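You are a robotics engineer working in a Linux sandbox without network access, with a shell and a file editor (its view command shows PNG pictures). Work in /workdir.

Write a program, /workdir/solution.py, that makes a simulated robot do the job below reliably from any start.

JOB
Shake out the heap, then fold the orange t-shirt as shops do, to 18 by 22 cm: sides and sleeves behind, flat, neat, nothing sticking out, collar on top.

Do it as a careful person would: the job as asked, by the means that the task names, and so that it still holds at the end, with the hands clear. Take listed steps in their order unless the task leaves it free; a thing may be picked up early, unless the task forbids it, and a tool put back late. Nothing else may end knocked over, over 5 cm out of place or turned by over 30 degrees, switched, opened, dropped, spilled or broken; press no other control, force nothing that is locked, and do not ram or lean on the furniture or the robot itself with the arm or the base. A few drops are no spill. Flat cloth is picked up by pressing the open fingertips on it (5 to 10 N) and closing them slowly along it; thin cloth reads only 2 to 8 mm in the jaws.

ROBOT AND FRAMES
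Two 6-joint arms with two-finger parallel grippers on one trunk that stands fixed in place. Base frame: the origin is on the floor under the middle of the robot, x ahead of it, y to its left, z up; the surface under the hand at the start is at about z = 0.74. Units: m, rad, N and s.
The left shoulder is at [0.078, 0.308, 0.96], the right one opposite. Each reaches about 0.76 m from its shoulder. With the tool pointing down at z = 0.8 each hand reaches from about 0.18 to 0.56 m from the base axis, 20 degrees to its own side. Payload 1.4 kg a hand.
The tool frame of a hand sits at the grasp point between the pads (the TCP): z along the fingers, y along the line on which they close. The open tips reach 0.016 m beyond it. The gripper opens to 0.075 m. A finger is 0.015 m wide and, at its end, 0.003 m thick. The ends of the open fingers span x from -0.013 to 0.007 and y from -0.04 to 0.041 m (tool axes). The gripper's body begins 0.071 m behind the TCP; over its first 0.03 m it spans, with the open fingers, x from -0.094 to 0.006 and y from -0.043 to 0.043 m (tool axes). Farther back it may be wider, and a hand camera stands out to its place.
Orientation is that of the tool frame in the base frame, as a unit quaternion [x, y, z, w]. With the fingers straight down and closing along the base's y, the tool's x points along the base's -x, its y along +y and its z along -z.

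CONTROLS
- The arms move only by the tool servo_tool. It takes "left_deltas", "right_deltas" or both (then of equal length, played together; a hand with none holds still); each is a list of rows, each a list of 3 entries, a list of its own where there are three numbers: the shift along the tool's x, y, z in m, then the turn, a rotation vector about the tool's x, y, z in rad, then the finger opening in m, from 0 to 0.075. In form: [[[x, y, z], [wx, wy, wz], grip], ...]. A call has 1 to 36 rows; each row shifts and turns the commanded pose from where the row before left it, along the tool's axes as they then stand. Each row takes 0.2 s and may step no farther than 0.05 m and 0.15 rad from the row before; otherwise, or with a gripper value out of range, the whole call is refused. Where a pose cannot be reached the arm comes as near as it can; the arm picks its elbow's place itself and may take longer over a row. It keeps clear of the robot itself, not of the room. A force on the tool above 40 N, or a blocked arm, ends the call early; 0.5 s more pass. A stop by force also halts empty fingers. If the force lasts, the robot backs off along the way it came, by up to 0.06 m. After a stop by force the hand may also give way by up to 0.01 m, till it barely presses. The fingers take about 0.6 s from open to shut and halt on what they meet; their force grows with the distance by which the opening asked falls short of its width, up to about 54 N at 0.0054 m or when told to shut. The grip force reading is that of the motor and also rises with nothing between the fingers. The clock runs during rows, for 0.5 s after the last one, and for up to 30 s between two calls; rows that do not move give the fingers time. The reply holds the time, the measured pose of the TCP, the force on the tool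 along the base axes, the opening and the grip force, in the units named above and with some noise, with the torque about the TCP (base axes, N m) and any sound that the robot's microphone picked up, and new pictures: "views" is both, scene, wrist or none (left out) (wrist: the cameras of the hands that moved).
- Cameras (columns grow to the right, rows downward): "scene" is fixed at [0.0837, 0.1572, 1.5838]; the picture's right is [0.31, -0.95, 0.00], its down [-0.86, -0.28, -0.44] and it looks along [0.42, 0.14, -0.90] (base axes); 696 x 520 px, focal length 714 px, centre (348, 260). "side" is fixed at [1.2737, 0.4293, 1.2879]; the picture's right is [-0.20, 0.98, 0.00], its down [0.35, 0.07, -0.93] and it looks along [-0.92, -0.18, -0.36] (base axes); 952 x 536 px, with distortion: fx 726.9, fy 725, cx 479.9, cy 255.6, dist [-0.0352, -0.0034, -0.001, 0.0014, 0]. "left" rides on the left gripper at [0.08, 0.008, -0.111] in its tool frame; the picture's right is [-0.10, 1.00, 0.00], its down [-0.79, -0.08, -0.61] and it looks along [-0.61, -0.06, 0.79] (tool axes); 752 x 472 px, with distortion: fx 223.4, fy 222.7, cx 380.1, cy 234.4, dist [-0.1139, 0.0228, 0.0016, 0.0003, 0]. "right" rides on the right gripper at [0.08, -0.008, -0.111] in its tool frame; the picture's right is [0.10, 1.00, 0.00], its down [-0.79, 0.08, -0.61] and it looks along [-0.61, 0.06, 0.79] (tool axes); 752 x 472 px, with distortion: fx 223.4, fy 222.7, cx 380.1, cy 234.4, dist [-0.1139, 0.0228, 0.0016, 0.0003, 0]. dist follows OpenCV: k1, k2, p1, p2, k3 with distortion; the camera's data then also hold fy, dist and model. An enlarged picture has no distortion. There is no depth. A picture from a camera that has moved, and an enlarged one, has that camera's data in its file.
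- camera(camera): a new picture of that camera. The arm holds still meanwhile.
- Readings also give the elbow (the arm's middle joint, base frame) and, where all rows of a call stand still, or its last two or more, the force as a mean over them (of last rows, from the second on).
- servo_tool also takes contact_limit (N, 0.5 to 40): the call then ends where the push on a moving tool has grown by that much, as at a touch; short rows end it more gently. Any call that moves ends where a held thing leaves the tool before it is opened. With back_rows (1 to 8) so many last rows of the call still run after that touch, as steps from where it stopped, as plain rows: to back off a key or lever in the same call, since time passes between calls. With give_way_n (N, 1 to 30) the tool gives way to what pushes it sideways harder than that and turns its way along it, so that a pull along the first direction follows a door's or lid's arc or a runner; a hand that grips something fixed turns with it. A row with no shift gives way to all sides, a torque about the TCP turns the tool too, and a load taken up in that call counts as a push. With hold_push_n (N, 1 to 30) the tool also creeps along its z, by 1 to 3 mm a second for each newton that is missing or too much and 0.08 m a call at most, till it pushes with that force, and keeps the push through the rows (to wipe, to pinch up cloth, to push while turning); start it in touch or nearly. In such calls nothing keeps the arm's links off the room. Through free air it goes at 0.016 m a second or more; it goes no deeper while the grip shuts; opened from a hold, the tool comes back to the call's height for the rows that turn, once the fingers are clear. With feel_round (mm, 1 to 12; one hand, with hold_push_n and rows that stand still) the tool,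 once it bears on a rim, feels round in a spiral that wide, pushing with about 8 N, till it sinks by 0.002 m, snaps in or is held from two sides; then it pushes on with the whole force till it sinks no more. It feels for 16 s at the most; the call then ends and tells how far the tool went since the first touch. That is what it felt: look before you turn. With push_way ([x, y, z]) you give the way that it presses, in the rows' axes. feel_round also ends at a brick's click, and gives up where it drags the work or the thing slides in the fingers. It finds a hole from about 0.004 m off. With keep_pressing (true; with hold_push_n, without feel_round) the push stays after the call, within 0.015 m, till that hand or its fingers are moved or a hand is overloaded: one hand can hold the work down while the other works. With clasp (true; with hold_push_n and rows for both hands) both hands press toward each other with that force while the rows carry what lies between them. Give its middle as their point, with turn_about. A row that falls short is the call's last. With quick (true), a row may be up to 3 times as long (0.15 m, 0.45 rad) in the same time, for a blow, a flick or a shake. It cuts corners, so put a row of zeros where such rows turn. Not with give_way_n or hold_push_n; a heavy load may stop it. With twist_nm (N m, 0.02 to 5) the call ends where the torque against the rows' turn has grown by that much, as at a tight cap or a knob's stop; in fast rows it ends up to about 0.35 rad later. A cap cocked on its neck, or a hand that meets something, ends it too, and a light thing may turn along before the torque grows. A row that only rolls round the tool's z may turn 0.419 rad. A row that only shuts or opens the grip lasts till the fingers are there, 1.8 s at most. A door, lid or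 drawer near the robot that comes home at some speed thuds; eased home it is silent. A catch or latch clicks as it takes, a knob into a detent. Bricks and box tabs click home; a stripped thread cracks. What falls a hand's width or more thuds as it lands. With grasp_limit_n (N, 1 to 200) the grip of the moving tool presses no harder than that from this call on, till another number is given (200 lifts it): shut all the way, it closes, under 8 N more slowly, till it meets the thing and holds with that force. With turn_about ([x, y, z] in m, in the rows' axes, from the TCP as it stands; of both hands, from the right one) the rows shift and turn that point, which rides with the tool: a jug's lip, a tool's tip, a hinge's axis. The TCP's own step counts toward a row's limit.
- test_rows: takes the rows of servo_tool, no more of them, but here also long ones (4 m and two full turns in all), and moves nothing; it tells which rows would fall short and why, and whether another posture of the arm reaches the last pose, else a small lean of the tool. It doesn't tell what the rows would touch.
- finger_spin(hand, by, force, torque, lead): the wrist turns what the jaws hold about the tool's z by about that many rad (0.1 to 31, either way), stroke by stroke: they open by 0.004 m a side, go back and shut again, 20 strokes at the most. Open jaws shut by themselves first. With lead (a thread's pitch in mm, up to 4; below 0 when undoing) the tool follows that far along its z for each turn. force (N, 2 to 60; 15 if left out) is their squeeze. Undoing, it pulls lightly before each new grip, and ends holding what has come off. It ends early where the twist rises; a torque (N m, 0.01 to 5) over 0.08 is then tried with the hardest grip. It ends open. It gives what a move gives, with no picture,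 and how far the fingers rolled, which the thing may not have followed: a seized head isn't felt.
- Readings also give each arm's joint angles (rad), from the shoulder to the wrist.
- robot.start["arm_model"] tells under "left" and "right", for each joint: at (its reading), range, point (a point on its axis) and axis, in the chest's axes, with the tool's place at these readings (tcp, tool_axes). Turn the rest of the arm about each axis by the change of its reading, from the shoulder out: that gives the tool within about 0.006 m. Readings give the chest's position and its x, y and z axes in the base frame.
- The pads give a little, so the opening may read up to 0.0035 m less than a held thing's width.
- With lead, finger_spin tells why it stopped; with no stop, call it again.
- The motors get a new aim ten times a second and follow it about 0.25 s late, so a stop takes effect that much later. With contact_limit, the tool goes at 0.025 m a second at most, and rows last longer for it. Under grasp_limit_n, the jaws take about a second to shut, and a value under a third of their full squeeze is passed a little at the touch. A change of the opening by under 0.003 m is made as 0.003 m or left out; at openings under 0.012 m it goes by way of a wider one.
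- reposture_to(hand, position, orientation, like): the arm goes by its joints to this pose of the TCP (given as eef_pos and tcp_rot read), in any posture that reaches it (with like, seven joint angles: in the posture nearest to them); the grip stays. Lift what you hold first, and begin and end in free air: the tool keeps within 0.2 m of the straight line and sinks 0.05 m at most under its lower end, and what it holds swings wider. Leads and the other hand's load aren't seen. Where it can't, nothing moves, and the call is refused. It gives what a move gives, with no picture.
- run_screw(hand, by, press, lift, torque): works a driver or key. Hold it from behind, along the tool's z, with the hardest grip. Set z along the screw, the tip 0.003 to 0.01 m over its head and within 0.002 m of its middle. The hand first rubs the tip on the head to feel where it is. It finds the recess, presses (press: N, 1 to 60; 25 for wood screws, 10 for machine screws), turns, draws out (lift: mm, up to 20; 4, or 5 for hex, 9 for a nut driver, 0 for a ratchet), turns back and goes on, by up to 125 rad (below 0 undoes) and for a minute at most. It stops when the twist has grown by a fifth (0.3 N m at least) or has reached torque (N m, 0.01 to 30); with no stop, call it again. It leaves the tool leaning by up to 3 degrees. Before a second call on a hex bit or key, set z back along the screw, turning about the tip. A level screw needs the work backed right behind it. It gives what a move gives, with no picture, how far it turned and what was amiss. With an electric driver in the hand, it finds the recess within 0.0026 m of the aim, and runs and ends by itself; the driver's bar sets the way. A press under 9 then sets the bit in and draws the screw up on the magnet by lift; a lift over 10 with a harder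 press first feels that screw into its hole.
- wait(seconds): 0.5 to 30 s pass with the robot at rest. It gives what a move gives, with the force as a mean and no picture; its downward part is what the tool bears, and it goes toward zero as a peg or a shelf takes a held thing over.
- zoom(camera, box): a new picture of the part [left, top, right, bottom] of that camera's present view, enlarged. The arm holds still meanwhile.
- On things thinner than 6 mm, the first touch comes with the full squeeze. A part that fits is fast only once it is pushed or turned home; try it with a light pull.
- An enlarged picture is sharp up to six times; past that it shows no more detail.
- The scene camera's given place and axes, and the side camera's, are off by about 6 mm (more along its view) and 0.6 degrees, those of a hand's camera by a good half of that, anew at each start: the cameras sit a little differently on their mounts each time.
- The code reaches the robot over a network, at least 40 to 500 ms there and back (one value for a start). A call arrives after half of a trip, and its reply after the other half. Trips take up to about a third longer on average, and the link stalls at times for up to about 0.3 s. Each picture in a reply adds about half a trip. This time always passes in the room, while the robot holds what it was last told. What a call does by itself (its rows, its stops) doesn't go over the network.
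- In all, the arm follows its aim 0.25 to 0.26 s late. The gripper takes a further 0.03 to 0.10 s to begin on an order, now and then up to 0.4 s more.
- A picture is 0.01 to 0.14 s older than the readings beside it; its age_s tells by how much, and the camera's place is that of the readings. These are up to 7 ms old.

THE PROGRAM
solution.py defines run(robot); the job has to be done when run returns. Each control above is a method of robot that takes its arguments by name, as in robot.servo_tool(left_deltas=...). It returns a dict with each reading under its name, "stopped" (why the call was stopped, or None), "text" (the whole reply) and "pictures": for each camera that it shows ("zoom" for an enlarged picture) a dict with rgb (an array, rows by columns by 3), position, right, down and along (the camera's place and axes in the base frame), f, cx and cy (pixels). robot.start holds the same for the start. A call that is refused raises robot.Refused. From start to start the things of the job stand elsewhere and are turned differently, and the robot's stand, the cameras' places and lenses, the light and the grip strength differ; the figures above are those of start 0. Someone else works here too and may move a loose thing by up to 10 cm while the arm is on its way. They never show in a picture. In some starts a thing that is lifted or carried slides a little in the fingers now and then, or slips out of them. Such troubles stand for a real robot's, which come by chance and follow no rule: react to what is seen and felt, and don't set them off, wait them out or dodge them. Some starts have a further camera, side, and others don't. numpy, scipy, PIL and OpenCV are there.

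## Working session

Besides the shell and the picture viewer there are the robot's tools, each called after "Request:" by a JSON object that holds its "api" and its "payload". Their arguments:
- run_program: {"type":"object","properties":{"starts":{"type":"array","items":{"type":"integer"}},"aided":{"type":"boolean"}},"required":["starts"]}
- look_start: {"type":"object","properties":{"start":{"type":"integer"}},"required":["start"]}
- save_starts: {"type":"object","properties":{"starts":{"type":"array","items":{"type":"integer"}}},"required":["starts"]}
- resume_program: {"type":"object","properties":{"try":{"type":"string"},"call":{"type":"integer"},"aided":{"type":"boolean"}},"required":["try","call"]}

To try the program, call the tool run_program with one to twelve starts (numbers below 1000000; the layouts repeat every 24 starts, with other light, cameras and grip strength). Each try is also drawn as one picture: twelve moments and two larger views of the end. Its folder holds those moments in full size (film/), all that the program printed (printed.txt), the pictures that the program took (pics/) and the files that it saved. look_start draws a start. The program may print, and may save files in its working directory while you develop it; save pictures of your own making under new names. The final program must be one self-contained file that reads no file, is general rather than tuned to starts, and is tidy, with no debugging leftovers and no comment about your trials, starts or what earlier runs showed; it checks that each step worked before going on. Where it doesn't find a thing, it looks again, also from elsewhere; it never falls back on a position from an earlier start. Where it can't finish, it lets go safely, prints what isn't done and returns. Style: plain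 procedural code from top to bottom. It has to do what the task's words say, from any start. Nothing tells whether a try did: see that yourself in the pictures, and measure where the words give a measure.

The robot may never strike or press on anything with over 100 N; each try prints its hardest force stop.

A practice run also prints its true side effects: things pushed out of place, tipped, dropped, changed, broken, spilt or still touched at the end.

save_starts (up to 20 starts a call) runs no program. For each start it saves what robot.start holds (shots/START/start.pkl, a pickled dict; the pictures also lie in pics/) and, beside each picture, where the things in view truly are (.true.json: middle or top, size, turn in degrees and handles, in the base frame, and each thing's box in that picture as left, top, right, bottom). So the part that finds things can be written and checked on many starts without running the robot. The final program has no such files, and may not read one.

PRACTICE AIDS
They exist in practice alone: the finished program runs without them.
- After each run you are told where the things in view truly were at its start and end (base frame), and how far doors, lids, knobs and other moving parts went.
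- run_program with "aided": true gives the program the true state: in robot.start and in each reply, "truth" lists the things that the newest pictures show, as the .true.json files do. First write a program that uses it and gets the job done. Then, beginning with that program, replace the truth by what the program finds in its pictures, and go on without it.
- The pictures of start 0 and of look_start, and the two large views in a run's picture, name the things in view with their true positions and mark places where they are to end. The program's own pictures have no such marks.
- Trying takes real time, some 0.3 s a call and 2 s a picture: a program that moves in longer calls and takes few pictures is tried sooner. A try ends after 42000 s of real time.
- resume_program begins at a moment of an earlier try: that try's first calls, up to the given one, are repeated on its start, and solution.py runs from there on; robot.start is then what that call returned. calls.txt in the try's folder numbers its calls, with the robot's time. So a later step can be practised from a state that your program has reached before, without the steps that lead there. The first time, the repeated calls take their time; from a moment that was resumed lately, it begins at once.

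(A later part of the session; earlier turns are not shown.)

```bash
cd /workdir/dev; wc -l core.py hands.py job.py devlog.py; cat core.py
```

```text
  426 core.py
  248 hands.py
  586 job.py
   52 devlog.py
 1312 total
"""Shakes out a heaped t-shirt and folds it as shops do. Lengths are in m, in the base frame."""
import re
from itertools import product

import cv2
import numpy as np
from scipy.ndimage import distance_transform_edt
from scipy.spatial.distance import cdist
from scipy.spatial.transform import Rotation

HANDS = ("left", "right")
ARM_BASE = {"left": np.array([0.06, 0.3]), "right": np.array([0.06, -0.3])}
TABLE = 0.74
FINGERTIP = 0.016
UP = np.array([0.0, 0.0, 1.0])

CELL = 0.002
GRID_ORIGIN = np.array([0.04, -0.40])
GRID_SHAPE = (400, 660)
GRID = GRID_ORIGIN + CELL * np.stack(np.indices(GRID_SHAPE), -1)

aim = {}      # hand -> the commanded position, orientation and opening
reading = {}  # the newest readings
droop = {}    # hand -> how far it truly is turned from its reading, in the wrist's axes
shift = {}    # hand -> how far it truly is from its reading, near the table
cast = {}     # camera -> the table's tint in its pictures
table = {}    # the map of the table's speckle, and where the table is free


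class Setback(Exception):
    """A step did not work."""


class Disarray(Setback):
    """The shirt lies so that it has to be shaken out anew."""


def unit(vector):
    return vector / np.linalg.norm(vector)


def direction(angle):
    return np.array([np.cos(angle), np.sin(angle)])


def angle_of(vector):
    return np.arctan2(vector[1], vector[0])


def turn(vector):
    return Rotation.from_rotvec(vector).as_matrix()


def at(xy, z):
    return np.array([xy[0], xy[1], z])


# ---------------------------------------------------------------- arms

def facing(heading, tilt=0.0):
    """Fingers down, closing across the heading, their tips tilted toward it."""
    return Rotation.from_euler("ZY", [heading, np.pi - tilt]).as_matrix()


def wrist_angles(hand, position, orientation):
    """The tool's pitch in the arm's plane, its lean out of that plane, and its roll."""
    x, y, z = orientation.T
    out = at(unit((position - 0.166 * z - 0.044 * x)[:2] - ARM_BASE[hand]), 0)
    pitch = np.arctan2(z @ out, -z[2])
    back = -out * np.cos(pitch) - UP * np.sin(pitch)
    return np.array([pitch, np.arcsin(z @ np.cross(UP, out)), np.arctan2(-back @ y, back @ x)])


def tool_axes(hand, position, pitch, lean, roll):
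    """The orientation that these wrist angles give at this position."""
    span = position[:2] - ARM_BASE[hand]
    aside = 0.166 * np.sin(lean) + 0.044 * np.sin(roll) * np.cos(lean)
    azimuth = angle_of(span) - np.arcsin(np.clip(aside / np.linalg.norm(span), -1, 1))
    return Rotation.from_euler("ZY", [azimuth, np.pi - pitch]).as_matrix() @ \
        Rotation.from_euler("XZ", [-lean, roll]).as_matrix()


def reach_margin(hand, position, pitch, lean, roll):
    """Above zero where the arm reaches the pose; the pitch may be an array."""
    aside = 0.166 * np.sin(lean) + 0.044 * np.sin(roll) * np.cos(lean)
    along = 0.074 + 0.166 * np.cos(lean) - 0.044 * np.sin(roll) * np.sin(lean)
    back = 0.044 * np.cos(roll)
    radius = np.sqrt(max(np.sum((position[:2] - ARM_BASE[hand]) ** 2) - aside ** 2, 0))
    out = radius - along * np.sin(pitch) + back * np.cos(pitch) - 0.02
    up = position[2] + along * np.cos(pitch) + back * np.sin(pitch) - 0.96
    stretch = np.hypot(out, up)
    upper, fore, d = 0.264, 0.2522, np.clip(stretch, 0.02, 0.516)
    shoulder = np.arctan2(out, up) - np.arccos((upper ** 2 + d ** 2 - fore ** 2) / (2 * upper * d))
    elbow = np.pi + 0.24 - np.arccos((upper ** 2 + fore ** 2 - d ** 2) / (2 * upper * fore))
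    wrist = np.pi - pitch - shoulder - elbow
    return np.min([(0.504 - stretch) * 10, 1.49 - abs(wrist), 3.0 - elbow, 2.0 - shoulder, shoulder + 1.45], 0)


def reachable(hand, position, angles):
    """These wrist angles, with the pitch changed as little as the arm needs to get there."""
    pitches = angles[0] + np.array(sorted(np.arange(-95, 96) * 0.02, key=abs))
    margins = reach_margin(hand, position, pitches, *angles[1:])
    return np.array([pitches[np.argmax(np.minimum(margins, 0))], angles[1], np.clip(angles[2], -2.0, 2.0)])


def path_to(hand, start, goal, fractions):
    """Reachable poses along the straight line from one aim to the next."""
    first = wrist_angles(hand, *start[:2])
    last = reachable(hand, goal[0], wrist_angles(hand, *goal[:2]))
    poses = []
    for f in fractions:
        position = start[0] + f * (goal[0] - start[0])
        angles = reachable(hand, position, first + f * (last - first))
        poses.append((position, tool_axes(hand, position, *angles), start[2] + f * (goal[2] - start[2])))
    return poses


def rows_through(poses):
    """The rows of servo_tool that lead through these poses."""
    return [[(a[1].T @ (b[0] - a[0])).tolist(), Rotation.from_matrix(a[1].T @ b[1]).as_rotvec().tolist(),
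             float(np.clip(b[2], 0, 0.075))] for a, b in zip(poses, poses[1:])]


def to(position=None, orientation=None, opening=None):
    """A hand's next aim; what is left out stays."""
    return None if position is None else np.array(position, float), orientation, opening


def take_readings(reply):
    reading.update({key: value for key, value in reply.items() if key != "pictures"})


def measured(hand):
    return np.array(reading[hand + "_eef_pos"]), Rotation.from_quat(reading[hand + "_tcp_rot"]).as_matrix()


def move(robot, *waypoints, step=0.048, views="none", lag=0.04, **options):
    """Moves through waypoints, each {hand: to(...)}, and gives the last reply's pictures."""
    hands = [hand for hand in HANDS if any(hand in waypoint for waypoint in waypoints)]
    poses = {hand: [aim[hand]] for hand in hands}
    widest_turn = 0.44 if options.get("quick") else 0.147
    for waypoint in waypoints:
        starts = {hand: poses[hand][-1] for hand in hands}
        goals = {hand: [old if new is None else new for old, new in zip(starts[hand], waypoint.get(hand, to()))]
                 for hand in hands}
        count = max(1, *(int(np.linalg.norm(goals[h][0] - starts[h][0]) / step + 0.99) for h in hands))
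        for _ in range(8):
            legs = {h: path_to(h, starts[h], goals[h], np.arange(1, count + 1) / count) for h in hands}
            widest = max(np.linalg.norm(row[1]) for h in hands for row in rows_through([starts[h]] + legs[h]))
            if widest < widest_turn:
                break
            count = int(count * min(widest / widest_turn, 4) + 1)
        for hand in hands:
            poses[hand] += legs[hand]
    rows = {hand: rows_through(poses[hand]) for hand in hands}
    done, total = 0, len(rows[hands[0]])
    while done < total:
        last = min(done + 36, total)
        reply = robot.servo_tool(views=views if last == total else "none", **options,
                                 **{hand + "_deltas": rows[hand][done:last] for hand in hands})
        take_readings(reply)
        short = re.search(r"out of reach.*?row (\d+)", reply["text"])  # a row that falls short is the call's last
        done = min(done + max(int(short[1]), 1), last) if short else last
        aim.update({hand: poses[hand][done] for hand in hands})
        astray = max(np.linalg.norm(measured(hand)[0] - aim[hand][0]) for hand in hands)
        if reply["stopped"] or astray > lag:
            aim.update({hand: measured(hand) + aim[hand][2:] for hand in hands})
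            raise Setback(reply["stopped"] or "a hand fell short of its aim")
    return reply["pictures"]


def renew_aims(hands, slack):
    """A hand at rest in free air is near its aim. Where it isn't, a stop has shifted the robot's own aim."""
    for hand in hands:
        position, orientation = measured(hand)
        twist = Rotation.from_matrix(orientation.T @ aim[hand][1]).magnitude()
        if np.linalg.norm(position - aim[hand][0]) > slack or twist > 0.035:
            note('  RENEW', hand, position - aim[hand][0], twist)
            aim[hand] = position, orientation, aim[hand][2]


# ---------------------------------------------------------------- pictures

def project(view, points):
    """The pixels at which a view shows these points; far outside it for points that it can't show."""
    local = (points - view["position"]).astype(np.float32) @ view["axes"].astype(np.float32)
    depth = np.maximum(local[..., 2], 1e-3)
    x, y = local[..., 0] / depth, local[..., 1] / depth
    r2 = np.minimum(x * x + y * y, 6)
    k1, k2, p1, p2, k3 = map(float, view.get("dist", np.zeros(5)))
    radial = 1 + r2 * (k1 + r2 * (k2 + r2 * k3))
    u = view["cx"] + view["f"] * (x * radial + 2 * p1 * x * y + p2 * (r2 + 2 * x * x))
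    v = view["cy"] + view.get("fy", view["f"]) * (y * radial + p1 * (r2 + 2 * y * y) + 2 * p2 * x * y)
    return np.stack([np.where(r2 < 6, u, -1e3), v], -1) - 0.5


def place_view(view, error):
    """Puts a view's camera where it truly is: turned about its pivot and shifted by the six errors."""
    rotation = turn(error[:3])
    view["error"] = error
    view["axes"] = rotation @ view["read_axes"]
    view["position"] = view["pivot"] + rotation @ (view["read_position"] - view["pivot"]) + error[3:]


def tints_of(image):
    """How magenta and how warm each pixel is, and the logarithm of its brightness."""
    red, green, blue = cv2.split(np.log(image.astype(np.float32) + 3))
    return cv2.merge([red + blue - 2 * green, red - blue]), np.maximum(red, green)


def table_tint(camera, image):
    """The tint that the green table has in this camera."""
    tints, light = tints_of(cv2.blur(image, (4, 4))[::6, ::6])
    tints = tints[light > 3.8]
    if camera not in cast:
        cast[camera] = np.median(tints[tints[:, 0] < np.percentile(tints[:, 0], 25)], 0)
    for _ in range(3):
        alike = tints[np.linalg.norm(tints - cast[camera], axis=1) < 0.12]
        if len(alike) > 800:
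            cast[camera] = np.median(alike, 0)
    return cast[camera]


def new_view(camera, picture):
    """A picture with its camera's place as far as it is known so far."""
    view = dict(picture, camera=camera, table_tint=table_tint(camera, picture["rgb"]),
                arms=np.concatenate([arm_balls(hand) for hand in HANDS]), read_position=np.array(picture["position"]),
                read_axes=np.array([picture[key] for key in ("right", "down", "along")]).T)
    if camera in HANDS:
        view["pivot"], orientation = measured(camera)
        view["wrist"] = wrist_axes(camera, view["pivot"], orientation)
        view["doubt"] = np.array([0.025 if "texture" in table else 0.06] * 3 + [0.005] * 3)
        view["guess"] = np.r_[view["wrist"] @ droop[camera], 0, 0, 0]
    else:
        view["pivot"] = view["read_position"]
        view["doubt"] = np.array([0.01] * 3 + [0.007] * 3)
        view["guess"] = table.get("scene_error", np.zeros(6))
    place_view(view, view["guess"])
    return view


def arm_balls(hand):
    """Balls (x, y, z, radius) that cover an arm from its fingertips to its elbow."""
    position, orientation = measured(hand)
    gripper = np.array([(0, 0, 0.005), (-0.03, 0, -0.08), (-0.09, 0, -0.12), (-0.02, 0, -0.17)])
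    gripper = position + gripper @ orientation.T
    joints = np.vstack([gripper, gripper[-1] + 0.07 * UP, reading[hand + "_elbow"]])
    joints = np.c_[joints, (0.015, 0.06, 0.06, 0.08, 0.08, 0.07)]
    return np.concatenate([np.linspace(a, b, 6) for a, b in zip(joints, joints[1:])])


def hidden(view):
    """Where on the grid an arm may stand between the camera and the table."""
    coarse = GRID[2::4, 2::4]
    rays = np.dstack([coarse, np.full(coarse.shape[:2], TABLE)]) - view["position"]
    centres, radii = view["arms"][:, :3] - view["position"], view["arms"][:, 3]
    ahead = rays @ centres.T / np.linalg.norm(rays, axis=2, keepdims=True)
    behind_ball = (ahead > 0) & (np.sum(centres ** 2, 1) - ahead ** 2 < radii ** 2)
    return cv2.resize(behind_ball.any(2).astype(np.uint8), GRID_SHAPE[::-1]) > 0


def wrist_axes(hand, position, orientation):
    """The tool's axes without its roll."""
    return orientation @ turn([0, 0, -wrist_angles(hand, position, orientation)[2]])


def from_above(view, height=0.0):
    """The view's picture laid on the grid, for things of this height."""
    coarse = GRID[1::4, 1::4] + CELL / 2
    pixels = project(view, np.dstack([coarse, np.full(coarse.shape[:2], TABLE + height)]))
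    pixels = cv2.resize(pixels.astype(np.float32), GRID_SHAPE[::-1])
    return cv2.remap(view["rgb"], pixels, None, cv2.INTER_LINEAR)


def disc(radius):
    return cv2.getStructuringElement(cv2.MORPH_ELLIPSE, (2 * round(radius / CELL) + 1,) * 2)


def shaped(mask, operation, radius):
    return cv2.morphologyEx(mask.astype(np.uint8), operation, disc(radius)) > 0


def colours(view, height=0.0):
    """Masks, on the grid, of the bare table and of the orange cloth."""
    tints, light = tints_of(cv2.GaussianBlur(from_above(view, height), (0, 0), 0.7))
    magenta, warmth = cv2.split(tints - view["table_tint"])
    bare = (abs(magenta) < 0.15) & (abs(warmth) < 0.3) & (light > 3.3)
    return bare, (warmth > 0.55) & (magenta > 0.05) & (magenta < np.minimum(0.82 * warmth, 0.85)) & (light > 3.3)


def speckle(view):
    """The table's fine texture in this view, and how much each cell of it is worth."""
    image = from_above(view)
    bare = shaped(shaped(colours(view)[0], cv2.MORPH_CLOSE, 0.002), cv2.MORPH_ERODE, 0.006).astype(np.float32)
    light = np.log(image.sum(2, dtype=np.float32) + 10)
    ground = cv2.GaussianBlur(light * bare, (0, 0), 3) / (cv2.GaussianBlur(bare, (0, 0), 3) + 1e-6)
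    texture = np.clip(cv2.GaussianBlur(light, (0, 0), 0.8) - ground, -0.03, 0.03) * bare
    height = view["position"][2] - TABLE
    pixel = (np.sum((GRID - view["position"][:2]) ** 2, -1) + height ** 2) / height / view["f"]
    return texture, (bare * (pixel < 0.006) / (1 + (pixel / CELL) ** 4)).astype(np.float32)


def matches(first, second, search):
    """Pairs of points at which two speckle maps show the same spot of the table."""
    half, reach = 14, round(search / CELL)
    cover = [cv2.blur((worth > 0).astype(np.float32), (2 * half + 1,) * 2) for _, worth in (first, second)]
    edge, pairs = half + reach, []
    spots = np.argwhere(((cover[0] > 0.9) & (cover[1] > 0.7))[edge:-edge:14, edge:-edge:14]) * 14 + edge
    for i, j in spots[::len(spots) // 120 + 1]:
        score = cv2.matchTemplate(second[0][i - edge:i + edge + 1, j - edge:j + edge + 1],
                                  first[0][i - half:i + half + 1, j - half:j + half + 1], cv2.TM_CCOEFF_NORMED)
        _, best, _, (b, a) = cv2.minMaxLoc(score)
        if best > 0.28 + 3 * search and 0 < a < 2 * reach and 0 < b < 2 * reach:
            before, after = score[[a - 1, a], [b, b - 1]], score[[a + 1, a], [b, b + 1]]
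            peak = (after - before) / (2 * (2 * best - before - after) + 1e-9)
            pairs.append([GRID[i, j], GRID[i, j] + CELL * (peak + (a - reach, b - reach))])
    return np.array(pairs).reshape(-1, 2, 2)


def on_table(view, rays):
    """Where rays of a view meet the table, and how these points move with its six errors."""
    rays = rays @ view["axes"].T
    points = view["position"] + rays * (TABLE - view["position"][2]) / rays[:, 2:]
    arms = points - view["pivot"] - view["error"][3:]
    motion = np.stack([np.cross(axis, arms) for axis in np.eye(3)] + [arms * 0 + axis for axis in np.eye(3)], -1)
    return points[:, :2], motion[:, :2] - (rays[:, :2] / rays[:, 2:])[..., None] * motion[:, 2:]


def rays_to(view, points):
    return (np.c_[points, np.full(len(points), TABLE)] - view["position"]) @ view["axes"]


def align(views, search):
    """Corrects the cameras' places so that the table's speckle agrees with the map, or else among the views."""
    maps = [speckle(view) for view in views]
    if "texture" in table:
        known = (table["texture"] / (table["worth"] + 1e-6), table["worth"])
        links = [(a, None, matches(maps[a], known, search)) for a in range(len(views))]
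    else:
        links = [(a, b, matches(maps[a], maps[b], search)) for a in range(len(views)) for b in range(a)]
    links = [(a, b, rays_to(views[a], pairs[:, 0]), pairs[:, 1] if b is None else rays_to(views[b], pairs[:, 1]))
             for a, b, pairs in links if len(pairs) > 4]
    prior = np.concatenate([view["doubt"] for view in views]) ** -2.0
    for tolerance in np.geomspace(search / 2, 0.001, 8):
        normal, gradient = np.diag(prior), prior * np.concatenate([view["error"] - view["guess"] for view in views])
        agreed = np.zeros(len(views))
        for a, b, rays, other in links:
            slope = np.zeros((len(rays), 2, len(views), 6))
            points, slope[:, :, a] = on_table(views[a], rays)
            if b is not None:
                other, motion = on_table(views[b], other)
                slope[:, :, b] = -motion
            gaps = points - other
            trust = 1 / (1 + np.sum(gaps ** 2, 1) / tolerance ** 2)
            agreed[[a, a if b is None else b]] += np.sum(trust > 0.3)
            slope = slope.reshape(gaps.size, -1)
            weighted = slope.T * np.repeat(trust, 2) / 0.002 ** 2
            normal, gradient = normal + weighted @ slope, gradient + weighted @ gaps.ravel()
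        for view, change in zip(views, np.linalg.solve(normal, gradient).reshape(-1, 6)):
            place_view(view, view["error"] - change)
    for view, count in zip(views, agreed):
        view["agreed"] = count


def remember(view):
    """Adds an aligned view to the map of the table and to what is known of its camera."""
    texture, worth = speckle(view)
    table["texture"] = table.get("texture", 0) + texture * worth
    table["worth"] = table.get("worth", 0) + worth
    if view["camera"] in HANDS:
        droop[view["camera"]] = view["wrist"].T @ view["error"][:3]
    else:
        table["scene_error"] = view["error"]


def views_of(pictures):
    """The pictures of a reply, each with its camera's true place."""
    views = [new_view(camera, picture) for camera, picture in pictures.items()]
    for view in (view for view in views if view["camera"] in HANDS):
        for searches in ((0.02,), (0.05, 0.02)):
            place_view(view, view["guess"])
            for search in searches:
                align([view], search)
            if view["agreed"] >= 20:
                remember(view)
                break
        if view["agreed"] < 8:
            place_view(view, view["guess"])
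    return views


def shirt_mask(views, height=0.003):
    """The shirt's outline from above: what some view shows orange and none shows bare, its print filled in."""
    seen = [colours(view, height) for view in views]
    bare = np.any([shaped(masks[0] & ~hidden(view), cv2.MORPH_OPEN, 0.002) for view, masks in zip(views, seen)], 0)
    cloth = np.any([masks[1] for masks in seen], 0) & ~bare & table["top"]
    outlines = cv2.findContours(shaped(cloth, cv2.MORPH_OPEN, 0.002).astype(np.uint8), cv2.RETR_EXTERNAL,
                                cv2.CHAIN_APPROX_SIMPLE)[0]
    mask = np.zeros(GRID_SHAPE, np.uint8)
    if outlines:
        cv2.drawContours(mask, [max(outlines, key=cv2.contourArea)], 0, 1, -1)
    return (mask > 0) & ~bare


def hull_of(mask):
    hull = np.zeros(GRID_SHAPE, np.uint8)
    if mask.any():
        cv2.fillConvexPoly(hull, cv2.convexHull(cv2.findNonZero(mask.astype(np.uint8))), 1)
    return hull > 0


def chart_table(views):
    """Aligns the first views with each other and notes where the table is."""
    for search in (0.05, 0.014, 0.008):
        align(views, search)
    for view in views:
        remember(view)
    table["top"] = shaped(hull_of(table["worth"] > 0.05), cv2.MORPH_DILATE, 0.02)


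def chart_room(views, mask):
    """Notes where no other thing stands; the parts that the arms may hide stay as the first views showed them."""
    bare = shaped(np.any([colours(view)[0] for view in views], 0), cv2.MORPH_OPEN, 0.01)
    free = shaped(bare | shaped(mask, cv2.MORPH_DILATE, 0.02), cv2.MORPH_CLOSE, 0.03)
    free = table["free"] = np.where((GRID[..., 0] > 0.4) & (GRID[..., 1] > -0.08), free, table.get("free", free))
    table["room"] = CELL * (distance_transform_edt(free) - distance_transform_edt(~free))
```

```bash
cd /workdir/dev; cat hands.py
```

```text
# ---------------------------------------------------------------- handling cloth

HULL = np.array([[x, y, z] for x in (-0.094, -0.045, 0.006) for y in (-0.055, 0, 0.055) for z in (-0.075, -0.12)] +
                [[0.1, y, z] for y in (-0.025, 0.025) for z in (-0.1, -0.13)] + [[0, -0.04, -0.2], [0, 0.04, -0.2]])
BEAM = np.array([0.172, 0.47, 0.89])
BRISK = {"quick": True, "step": 0.08}
SQUEEZE = {"grasp_limit_n": 45}


def wrapped(angle):
    return (angle + np.pi) % (2 * np.pi) - np.pi


def cells(points):
    """The grid's indices of these points."""
    indices = np.clip(np.round((points[..., :2] - GRID_ORIGIN) / CELL), 0, np.array(GRID_SHAPE) - 1).astype(int)
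    return indices[..., 0], indices[..., 1]


def headed(hand, position, heading, opening=None, tilt=0.0):
    """An aim with the fingers down and as near to this heading as the wrist turns."""
    radial = angle_of(np.asarray(position[:2]) - ARM_BASE[hand])
    return to(position, facing(radial + np.clip(wrapped(heading - radial), -1.85, 1.85), tilt), opening)


def tilt_of(orientation):
    return np.arcsin(-orientation[2, 0])


def ways_to_stand(hand, spot, closing, heading, tilt):
    """The best orientations in which the fingertips reach a spot on the table, clear of the robot's beam and of
    other things, closing as nearly as they can along a direction, near to a heading and a tilt; with their costs."""
    changes, sides, tilts = np.meshgrid(np.arange(-1.5, 1.51, 0.125), (-1, 1), np.arange(-0.52, 0.62, 0.08))
    headings = angle_of(closing) + sides * np.pi / 2 + changes
    costs = (3 * abs(changes) + abs(tilts - tilt) + 0.4 * abs(wrapped(headings - heading))).ravel()
    orientations = Rotation.from_euler("ZY", np.c_[headings.ravel(), np.pi - tilts.ravel()]).as_matrix()
    positions = at(spot, TABLE) - FINGERTIP * orientations[:, :, 2]
    hulls = positions[:, None] + HULL @ orientations.transpose(0, 2, 1)
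    touching = (table["room"][cells(hulls)] < 0.03) & (hulls[..., 0] > 0.4) & (hulls[..., 2] < TABLE + 0.1)
    clear = ~np.any(touching | np.all(hulls < BEAM, 2), 1)
    ways = []
    for k in sorted(np.flatnonzero(clear), key=costs.__getitem__):
        wrist = wrist_angles(hand, positions[k], orientations[k])
        if abs(wrist[2]) < 1.9 and all(reach_margin(hand, positions[k] + UP * dz, *wrist) > 0 for dz in (-0.02, 0.03)):
            ways.append((costs[k], orientations[k], hulls[k]))
            if len(ways) == 60:
                break
    return ways


def stances_for(wishes):
    """An orientation for each hand's wish (spot, closing, heading, tilt), such that the hands keep apart."""
    ways = [ways_to_stand(hand, *wishes[hand]) if hand in wishes else
            [(0, aim[hand][1], aim[hand][0] + HULL @ aim[hand][1].T)] for hand in HANDS]
    for left, right in sorted(product(*ways), key=lambda both: both[0][0] + both[1][0]):
        leaning_apart = min(tilt_of(left[1]), tilt_of(right[1])) > 0.5
        if cdist(left[2], right[2]).min() > (0.015 if leaning_apart else 0.05):
            return {hand: way[1] for hand, way in zip(HANDS, (left, right)) if hand in wishes}
    raise Setback("the hands can't reach the cloth")


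def tips_at(hand, spot, height, orientation, opening=None):
    """The aim that truly brings the fingertips this high over a spot."""
    position = at(spot, TABLE + height) - FINGERTIP * orientation[:, 2] - shift[hand]
    return to(position, turn(-wrist_axes(hand, position, orientation) @ droop[hand]) @ orientation, opening)


def above(hand, height):
    return to(aim[hand][0] + UP * height)


def hover(robot, spots, stances, opening):
    """Brings the hands just over their spots and gives what each one's camera sees from there."""
    shift.update({hand: np.zeros(3) for hand in spots})
    ways = [{hand: tips_at(hand, spots[hand], height, stances[hand], opening) for hand in spots}
            for height in (0.135, 0.085, 0.06, 0.055)]
    views = {view["camera"]: view for view in views_of(move(robot, *ways, views="wrist", **BRISK))}
    renew_aims(spots, 0.012)
    for hand in spots:
        shift[hand] = views[hand]["error"][3:] + (measured(hand)[0] - aim[hand][0]) * [0.5, 0.5, 0]
    return views


def press_and_close(robot, spots, stances):
    """Presses the open fingertips on their spots and closes them; an arm is softer the farther it reaches."""
    depths = {hand: 0.007 + 0.045 * np.sum((spots[hand] - ARM_BASE[hand]) ** 2) for hand in spots}
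    ways = [{hand: tips_at(hand, spots[hand], height - share * depths[hand], stances[hand]) for hand in spots}
            for height, share in ((0.033, 0), (0.018, 0), (0.008, 0), (0.005, 0.5), (0.001, 1), (0, 1))]
    shut = {hand: to(opening=0.0) for hand in spots}
    try:
        move(robot, *ways, shut, lag=0.05, **SQUEEZE)
    except Setback:  # stopped by the force of the table: the fingers are down already
        move(robot, shut, **SQUEEZE)


def farthest(mask, way, near=None, within=0.0):
    """The point of a mask that lies farthest in a direction, of those near a point if one is given."""
    points = GRID[mask]
    if near is not None:
        points = points[np.linalg.norm(points - near, axis=1) < within]
    if len(points) < 30:
        raise Setback("no cloth is where it was expected")
    return points[np.argpartition(points @ way, -5)[-5:]].mean(0)


def tip_of(mask, way):
    """The outline's farthest corner in a direction, and the way that it points."""
    points, tip = GRID[mask], None
    for _ in range(2):
        tip = farthest(mask, way, tip, 0.05)
        outward = unit(tip - points[np.linalg.norm(points - tip, axis=1) < 0.045].mean(0))
        way = unit(way + outward)
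    return tip, unit(way + outward)


def corner_near(mask, point, outward):
    return farthest(mask, outward, point, 0.045)


def end_near(mask, point, outward):
    return farthest(mask, outward, point, 0.16)


def edge_near(mask, point, outward):
    """Where the line through a point leaves the outline."""
    ahead, aside = ((GRID[mask] - point) @ np.array([outward, outward[::-1] * (-1, 1)]).T).T
    ahead = ahead[(abs(aside) < 0.005) & (abs(ahead) < 0.045)]
    if len(ahead) < 10:
        raise Setback("no cloth is where it was expected")
    return point + outward * np.sort(ahead)[-3]


def grip(point, outward, heading, find=corner_near, inward=None, aside=0.0, tilt=0.0):
    """Where to pinch: beside a point of the outline that is looked for again from near, closing along inward."""
    return {"point": point, "outward": outward, "heading": heading, "find": find, "aside": aside, "tilt": tilt,
            "inward": -outward if inward is None else inward}


def holds_cloth(hand, thickness=0.0006):
    return aim[hand][2] == 0 and reading[hand + "_width"] > thickness


def check_hold(hands):
    for hand in hands:
        if not holds_cloth(hand):
            raise Setback("the %s hand holds no cloth" % hand)


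def plan_pinch(grips, inset):
    """The spots this far inside the cloth's edge, and the hands' stances over them."""
    spots = {hand: g["point"] + g["aside"] + g["inward"] * inset for hand, g in grips.items()}
    return spots, stances_for({hand: (spots[hand], g["inward"], g["heading"], g["tilt"]) for hand, g in grips.items()})


def pinch(robot, grips, bite=0.028, overhang=0.009):
    """Pinches up all layers of the cloth's edge, the outer finger overhanging it; gives the points under the inner
    fingers, with the hands' orientations."""
    held = {}
    for _ in range(4):
        gap, moved = bite + overhang, 0
        views = hover(robot, *plan_pinch(grips, bite - gap / 2), gap)
        for hand, g in grips.items():
            found = g["find"](shirt_mask([views[hand]]), g["point"], g["outward"])
            note('  pinch', hand, g['point'], 'moved', (found - g['point']) * 1000, 'agreed', views[hand]['agreed'], 'shift', shift[hand] * 1000)
            g["point"], moved = found, max(moved, np.linalg.norm(found - g["point"]))
        snap(list(views.values()), None, [g['point'] for g in grips.values()], '.pinch')
        if moved > 0.035:
            continue
        spots, stances = plan_pinch(grips, bite - gap / 2)
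        for hand, g in grips.items():
            closing = stances[hand][:2, 1]
            held[hand] = spots[hand] + np.sign(closing @ g["inward"]) * closing * gap / 2, stances[hand]
        press_and_close(robot, spots, stances)
        for h in grips: note('  closed', h, 'bite', bite, overhang, 'head', round(np.degrees(wrapped(angle_of(stances[h][:2, 1]) - np.pi / 2))), 'tilt', round(np.arccos(-stances[h][2, 2]), 2), 'off', round(np.degrees(np.arccos(min(1, abs(stances[h][:2, 1] @ grips[h]['inward']))))), 'lag', (measured(h)[0] - aim[h][0]) * 1000, reading[h + '_ft_force'][2], 'w', reading[h + '_width'], reading[h + '_finger_force'])  #dev
        grips = {hand: g for hand, g in grips.items() if not holds_cloth(hand, 0.0012)}
        if not grips:
            return held
        let_go(robot, grips)
        bite, overhang = bite + 0.008, overhang - 0.003
    raise Setback("the fingers catch no cloth")


def shake(robot, hands):
    """Flaps the hanging cloth to and fro."""
    rest = {hand: aim[hand][0] for hand in hands}
    swings = ({hand: to(rest[hand] + (0.07 * swing, 0, 0)) for hand in hands} for swing in (1, -1, 1, -1, 1, -1, 0))
    move(robot, *swings, step=0.145, lag=0.15, quick=True)
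    move(robot, *[{hand: to() for hand in hands}] * 2, lag=0.06)
    note('  settled', DEV['stage'], told())
    check_hold(hands)


def drawn_back(hand, height):
    """The hand's aim, drawn back along its fingers till it is at least this high."""
    position, orientation, _ = aim[hand]
    return to(position - orientation[:, 2] * max(height - position[2], 0) / max(-orientation[2, 2], 0.7))


def let_go(robot, hands):
    move(robot, {hand: to(opening=0.04) for hand in hands},
         {hand: drawn_back(hand, aim[hand][0][2] + 0.06) for hand in hands}, lag=0.06)


def brush_off(robot, ways):
    """Lets go close over the table, and strokes the pinched edges flat in these directions."""
    move(robot, {hand: to(opening=0.016) for hand in ways},
         {hand: to(aim[hand][0] + at(0.02 * way, 0.004), None, 0.04) for hand, way in ways.items()},
         {hand: to(aim[hand][0] + at(0.03 * way, 0.05)) for hand, way in ways.items()}, lag=0.06)


def nudge(robot, wish, by):
    """The left hand pinches the cloth and draws it this far over the table."""
    stage('nudge')
    spot, stance = pinch(robot, {"left": wish})["left"]
    move(robot, *({"left": tips_at("left", spot + share * by, 0.012, stance)} for share in (0, 1)), step=0.02)
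    let_go(robot, ["left"])


def span():
    return np.linalg.norm(measured("left")[0] - measured("right")[0])


def stretch(robot):
    """Draws the hands apart till the cloth between them is just taut, and gives their distance."""
    while True:
        check_hold(HANDS)
        apart = aim["left"][0] - aim["right"][0]
        note('  stretch', np.linalg.norm(apart), span())
        if np.linalg.norm(apart) - span() > 0.0105 or span() > 0.53:
            return span()
        step = 0.016 * unit(apart)
        move(robot, {"left": to(aim["left"][0] + step), "right": to(aim["right"][0] - step)})


def carry_over(robot, start, orientation, target):
    """The left hand carries a pinched edge over in an arc, and brushes it flat in letting go."""
    closing = orientation[:2, 1]
    arrival = stances_for({"left": (target, closing, angle_of(closing) - np.pi / 2, tilt_of(orientation))})["left"]
    ways = []
    for angle in np.linspace(0.7, np.pi, 6):
        spot = start + (target - start) * (1 - np.cos(angle)) / 2
        height = 0.006 * (1 + angle / np.pi) + (0.012 + 0.3 * np.linalg.norm(target - start)) * np.sin(angle)
        ways.append({"left": tips_at("left", spot, height, orientation if angle < 1.5 else arrival)})
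    move(robot, *ways, step=0.035)
    check_hold(["left"])
    brush_off(robot, {"left": unit(target - start)})
```

```bash
cd /workdir/dev; sed -n 1,300p job.py
```

```text
# ---------------------------------------------------------------- finding the shirt
# A frame is the middle of the hem and the shirt's axes: u across it, away from the robot, and v toward the collar.

HEM_CORNER, NECK_POINT, SLEEVE_TIP = np.array([0.157, 0]), np.array([0.053, 0.443]), np.array([0.245, 0.335])
FAR_SIDE = np.array([(0, 0), HEM_CORNER, (0.157, 0.262), (0.195, 0.255), SLEEVE_TIP, NECK_POINT, (0.01, 0.428)])
HEM_OUT, SHOULDER_OUT = np.array([0.71, -0.71]), np.array([0.49, 0.87])
NEAR = np.array([-1, 1])

OVERVIEW = {"left": headed("left", (0.3, 0.44, 1.15), 0.25, 0.0),
            "right": headed("right", (0.33, -0.08, 1.08), 2.0, 0.0)}
END_VIEW = {"left": headed("left", (0.32, 0.56, 1.04), -0.9, 0.0),
            "right": headed("right", (0.33, -0.03, 0.98), 1.57, 0.0)}
SIDE_VIEW = {"left": headed("left", (0.33, 0.45, 1.0), -1.0, 0.0),
             "right": headed("right", (0.3, -0.12, 0.98), 0.7, 0.0)}
MIDDLE_VIEW = {"left": headed("left", (0.33, 0.24, 1.0), -1.57, 0.0, tilt=0.2),
               "right": headed("right", (0.33, -0.03, 1.0), 1.57, 0.0)}
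PARKED = {"left": headed("left", (0.28, 0.53, 1.0), -1.2), "right": headed("right", (0.28, -0.27, 1.0), 1.5)}


def frame_at(origin, angle):
    return np.array(origin, float), np.array([direction(angle - np.pi / 2), direction(angle)])


def placed(frame, points):
    return frame[0] + np.asarray(points) @ frame[1]


def local(frame, points):
    return (points - frame[0]) @ frame[1].T


def survey(robot):
    """Charts the table from several places, and gives the shirt's outline."""
    take_readings(robot.start)
    for hand in HANDS:
        aim[hand], droop[hand], shift[hand] = measured(hand) + (0.075,), np.zeros(3), np.zeros(3)
    views = [new_view(hand, robot.start["pictures"][hand]) for hand in HANDS]
    for poses, cameras in ((SIDE_VIEW, "wrist"), (OVERVIEW, "both")):
        views += [new_view(*shot) for shot in move(robot, poses, views=cameras).items()]
    chart_table(views)
    mask = shirt_mask(views)
    chart_room(views, mask)
    snap(views, mask); note('survey', [int(v['agreed']) for v in views], cast); pickle.dump(table, open('table.pkl', 'wb'))  #dev
    return mask


def look(robot, *stands):
    """Brings hands to one stand after another from which they see well; gives the shirt's outline and the views."""
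    ways, views = [{hand: drawn_back(hand, 0.88) for hand in stands[0]}], []
    if span() < 0.24:  # the hands stand side by side, and have to pass each other before they turn
        ways.append({"left": to(ways[0]["left"][0] + (0.01, 0.15, 0.02))})
    for poses in stands:
        cameras = "both" if poses is stands[-1] and poses is not MIDDLE_VIEW else "wrist"
        views += views_of(move(robot, *ways, poses, poses, views=cameras, **BRISK))
        renew_aims(poses, 0.007)
        ways = []
    mask = shirt_mask(views)
    if stands[-1] is OVERVIEW:
        chart_room(views, mask)
    snap(views, mask, truth(), '.look'); note(DEV['stage'], 'look', [int(v.get('agreed', 0)) for v in views], 'area', mask.sum() * CELL ** 2, told())
    return mask, views


def is_shirt(mask):
    return mask.sum() * CELL ** 2 > 0.015


def find_shirt(robot):
    """The shirt's outline and the views of it, looked for from one place after another."""
    for stands in ((END_VIEW, OVERVIEW), (MIDDLE_VIEW,), (SIDE_VIEW,)):
        mask, views = look(robot, *stands)
        if is_shirt(mask):
            return mask, views
    raise Setback("the shirt is not to be seen on the table")


def ends_of(mask):
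    """The outline's two corners that lie farthest apart, the left one first, each with the way that it points."""
    hull = GRID[tuple(cv2.convexHull(np.argwhere(mask))[:, 0].T)]
    left, right = sorted(hull[list(divmod(cdist(hull, hull).argmax(), len(hull)))], key=lambda end: -end[1])
    return tip_of(mask, unit(left - right)), tip_of(mask, unit(right - left))


def fit_far_side(mask):
    """The frame in which the far side of a flat shirt best fits the outline, and how far off it is on average."""
    rim = np.concatenate([np.linspace(a, b, int(np.linalg.norm(b - a) / 0.015), endpoint=False)
                          for a, b in zip(FAR_SIDE, FAR_SIDE[1:])])
    off = CELL * (distance_transform_edt(mask) + distance_transform_edt(~mask) - 0.5)
    shifts = 0.004 * (np.indices((41, 41)).reshape(2, -1).T - 20)
    fits = []
    for angle in np.arange(1.1, 2.1, 0.03):
        axes = frame_at((0, 0), angle)[1]
        origins = GRID[mask].mean(0) - np.array([0.03, 0.22]) @ axes + shifts
        misfits = np.minimum(off[cells(origins[:, None] + rim @ axes)], 0.03).mean(1)
        fits.append((frame_at(origins[misfits.argmin()], angle), misfits.min()))
    return min(fits, key=lambda fit: fit[1])


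def corner_of(mask, frame, expected, outward, within=0.07):
    return farthest(mask, outward @ frame[1], placed(frame, expected), within)


def edge_at(mask, frame, side, level):
    """The u of the outline's near (side -1) or far (side 1) edge at this v."""
    points = local(frame, GRID[mask])
    across = points[abs(points[:, 1] - level) < 0.015, 0]
    if len(across) < 30:
        raise Setback("the shirt doesn't lie as it should")
    return side * np.percentile(side * across, 99)


def end_at(mask, frame, side, across):
    """The v of the outline's hem (side -1) or top (side 1) at this u."""
    return edge_at(mask, (frame[0], frame[1][::-1]), side, across)


def print_colours(view, mask):
    """How many cells of the yellow and of the blue of the print on the shirt's chest a view shows."""
    inside = shaped(shaped(mask, cv2.MORPH_CLOSE, 0.04), cv2.MORPH_ERODE, 0.016)
    tints, light = tints_of(cv2.GaussianBlur(from_above(view, 0.01), (0, 0), 0.7))
    magenta, warmth = cv2.split(tints - view["table_tint"])
    return [shaped(colour & inside & (light > 3.6), cv2.MORPH_OPEN, 0.002).sum()
            for colour in ((warmth > 0.45) & (magenta < 0.15), (warmth < 0.0) & (magenta > 0.4))]


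# ---------------------------------------------------------------- shaking out

MIDDLE = 0.13  # the y about which both hands reach equally well
CREASE = 0.08  # the u at which the cloth is creased; a fold bulges out beyond it
HALF_WIDTH = 0.09


def take_heap(robot, mask):
    """Takes the heap by its two ends. The left hand first draws the right one to where the other hand reaches it."""
    stage('draw')
    left, right = ends_of(mask)
    if np.linalg.norm(right[0] - ARM_BASE["right"]) > 0.54:
        wish = {"left": grip(*right, -1.0, end_near)}
        start = pinch(robot, wish)["left"][0]
        left_end = left[0] + wish["left"]["point"] - right[0]
        goal = left_end + 0.37 * unit(np.array([0.37, -0.1]) - left_end)
        move(robot, {"left": above("left", 0.04), "right": PARKED["right"]},
             {"left": headed("left", at((start + goal) / 2, 0.8), -1.0)},
             {"left": headed("left", at(goal, 0.775), -1.2)}, step=0.04)
        check_hold(["left"])
        brush_off(robot, {"left": unit(goal - left_end)})
        stage('ends')
        left, right = ends_of(look(robot, OVERVIEW)[0])
    pinch(robot, {"left": grip(*left, -0.9, end_near), "right": grip(*right, 0.9, end_near)})


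def take_trailing_end(robot, holder):
    """One hand shakes the shirt and trails it over the table; the other takes the trailing end."""
    stage('tail1')
    side, other = (1, "right") if holder == "left" else (-1, "left")
    move(robot, {holder: to(at(aim[holder][0], max(aim[holder][0][2], 0.92))), other: PARKED[other]},
         {holder: headed(holder, (0.33, MIDDLE, 1.34), -side)})
    shake(robot, [holder])
    stage('tail2')
    move(robot, {holder: to((0.33, MIDDLE - 0.08 * side, 1.29))},
         {holder: headed(holder, (0.33, MIDDLE + 0.35 * side, 0.86), -side)})
    check_hold([holder])
    mask, _ = look(robot, {other: END_VIEW[other]})
    end = farthest(mask, np.array([0, -side]))
    pinch(robot, {other: grip(*tip_of(mask, unit(end - aim[holder][0][:2])), side)})


def pair(x, z, width):
    """Aims for both hands, side by side and facing each other."""
    return {"left": headed("left", (x, MIDDLE + width / 2, z), -1.3, tilt=0.3),
            "right": headed("right", (x, MIDDLE - width / 2, z), 1.3, tilt=0.3)}


def shake_spread(robot, poses):
    """Lifts the shirt between both hands, draws it taut and shakes it; gives the hands' distance."""
    lifted = {hand: above(hand, 0.1) for hand in HANDS}
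    lifted["left"][0][1] = max(aim["left"][0][1], aim["right"][0][1] + 0.2)
    move(robot, lifted, poses)
    width = stretch(robot)
    shake(robot, HANDS)
    return width


def shake_and_trail(robot, drop, reach):
    """Shakes the shirt, which hangs down this far, and lays its lower part on the table while the hands go forward.
    Gives the outline of that part and the hands' distance."""
    width = shake_spread(robot, pair(0.33, TABLE + drop + 0.11, np.clip(span(), 0.21, 0.42)))
    ways = [pair(x, TABLE + drop + height, width) for x, height in ((0.26, 0.075), (0.27, -0.005), (reach, -0.205))]
    views = views_of(move(robot, *ways, views="both"))
    check_hold(HANDS)
    snap(views, shirt_mask(views), truth(), '.look'); note(DEV['stage'], held_names(), width, told())
    return shirt_mask(views) & (GRID[..., 0] < reach - 0.06), width


def is_hem(mask, left, right):
    """Whether the outline between two corners is straight, square and as wide as the hem."""
    width = np.linalg.norm(left - right)
    frame = frame_at((left + right) / 2, angle_of(left - right) - np.pi / 2)
    inner = placed(frame, list(product(np.linspace(-1, 1, 7) * (width / 2 - 0.025), (0.02, 0.06))))
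    return 0.265 < width < 0.335 and mask[cells(inner)].all() and local(frame, GRID[mask])[:, 1].min() > -0.02


def hold_by_hem(robot):
    """Changes holds till the shirt hangs by its sleeves and its hem lies flat. Then takes it by the hem: the left
    hand at the corner, the right one at the crease."""
    moved = None
    for _ in range(6):
        stage('pair')
        mask, width = shake_and_trail(robot, SLEEVE_TIP[1], 0.46)
        left, right = (farthest(mask, np.array([-1, side])) for side in (0.6, -0.6))
        if width > 0.35 and is_hem(mask, left, right):
            along = unit(left - right)
            outward, inset = along[::-1] * (-1, 1), HEM_CORNER[0] - HALF_WIDTH
            let_go(robot, HANDS)
            pinch(robot, {"left": grip(left - 0.02 * along, outward, -1.57, edge_near, tilt=0.3),
                          "right": grip(right + inset * along, outward, 1.57, edge_near, tilt=0.3)})
            return
        lies_left = (left + right)[1] / 2 + (right - left)[0] > MIDDLE
        moved = {"left": "right", "right": "left", None: "left" if lies_left else "right"}[moved]
        side = 1 if moved == "left" else -1
        note('  ->', moved)
        let_go(robot, [moved])
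        pinch(robot, {moved: grip(*tip_of(mask, unit(np.array([-1, 0.35 * side]))), -0.9 * side)})
    raise Setback("the shirt doesn't come to hang by its sleeves")


def hold_lengthwise(robot):
    """Shakes the shirt by its hem, then takes the right side of the collar with the left hand."""
    stage('hem')
    mask, width = shake_and_trail(robot, NECK_POINT[1] - 0.015, 0.5)
    if not 0.18 < width < 0.3:
        raise Setback("the shirt doesn't hang by its hem")
    without_sleeve = mask & (GRID[..., 1] > aim["right"][0][1] + 0.04)
    shoulder = farthest(without_sleeve, np.array([-1, -0.3])) + (0.01, -0.018)
    move(robot, {"left": to(opening=0.04)}, {"left": above("left", 0.05)},
         {"left": headed("left", (0.32, 0.24, 0.98), -1.0)}, **BRISK)
    pinch(robot, {"left": grip(shoulder, -direction(0.5), -0.6, edge_near, inward=direction(0.95), tilt=0.1)})
    move(robot, {"left": to(aim["left"][0] + (0, 0.11, 0.1))})


def lay_place(x, reached):
    """The frame, with the hem's middle this far out, in which the open shirt has room, the left hand reaches its far
    sleeve and the right hand this point of it."""
    rim = [HEM_CORNER, (0.1, 0), (0.157, 0.06), (0.2, 0.13), (0.26, 0.2), SLEEVE_TIP, NECK_POINT, NEAR * NECK_POINT]

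    def cost(frame):
        hem, sleeve = placed(frame, [reached, SLEEVE_TIP])
        faults = np.r_[0.035 - table["room"][cells(placed(frame, rim))],
                       3 * (np.linalg.norm(hem - ARM_BASE["right"]) - 0.58),
                       3 * (np.linalg.norm(sleeve - ARM_BASE["left"]) - 0.59)]
        return np.sum(np.maximum(faults, 0)) + 0.1 * abs(frame[0][1] - MIDDLE) + 0.1 * abs(frame[1][1, 0])

    frame = min((frame_at((x, y), angle) for y in np.arange(0.06, 0.3, 0.01) for angle in np.arange(1.48, 1.7, 0.03)),
                key=cost)
    note('place', frame[0], np.degrees(angle_of(frame[1][1])), cost(frame))
    return frame


def lay(robot, frame, creases, width, heading):
    """Lays the hanging shirt down toward the robot, far sleeve first, and draws it smooth; the hands have it this far
    apart, each at its crease."""
    ways = []
    lines = np.linspace(SLEEVE_TIP[0] + 0.025, -creases["right"], 8)
    for line, ahead in [(line, 0.03) for line in lines] + [(lines[-1], 0)]:
        spots = {}
        for hand, edge, level in (("left", SLEEVE_TIP[0], 0.015 + width), ("right", HEM_CORNER[0], 0.015)):
            hanging = max(line + creases[hand], 0)
            spot = placed(frame, (min(hanging - creases[hand], edge) + ahead, level))
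            spots[hand] = np.array([max(spot[0], 0.224), spot[1], TABLE + FINGERTIP + 0.008 + hanging])
        reach = spots["right"][:2] - ARM_BASE["right"]
        spots["right"][:2] = ARM_BASE["right"] + unit(reach) * min(np.linalg.norm(reach), 0.71)
        spots["left"] = spots["right"] + unit(spots["left"] - spots["right"]) * width
        ways.append({"left": headed("left", spots["left"], heading), "right": headed("right", spots["right"], 1.15)})
    move(robot, ways[0], *ways, step=0.045)
    note('laid', width, [(h, measured(h)[0], reading[h + '_width']) for h in HANDS], told())
    check_hold(HANDS)
    brush_off(robot, {"left": frame[1][1], "right": -frame[1][1]})


def shake_and_lay(robot, frame, creases, width, heading, slope=0.0):
    """Shakes the shirt, held by a shoulder and the hem at least this far apart, and lays it down in a frame."""
    y = frame[0][1] + 0.005
    width = shake_spread(robot, {"left": headed("left", (0.4, y + width, 1.17 + slope), heading),
                                 "right": headed("right", (0.4, y, 1.17), 1.15)})
    note('spread', width)
    if not 0.33 < width < 0.47:
        raise Setback("the shirt doesn't hang by a shoulder and the hem")
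    lay(robot, frame, creases, width, heading)


def spread_out(robot):
    """Shakes the shirt that both hands have by its sleeves, by its hem and by one side, and lays it open."""
    hold_by_hem(robot)
    hold_lengthwise(robot)
    stage('long')
    shake_and_lay(robot, lay_place(0.31, (CREASE, 0)), {"left": 0.055, "right": HALF_WIDTH}, 0.34, -1.3, 0.12)
```

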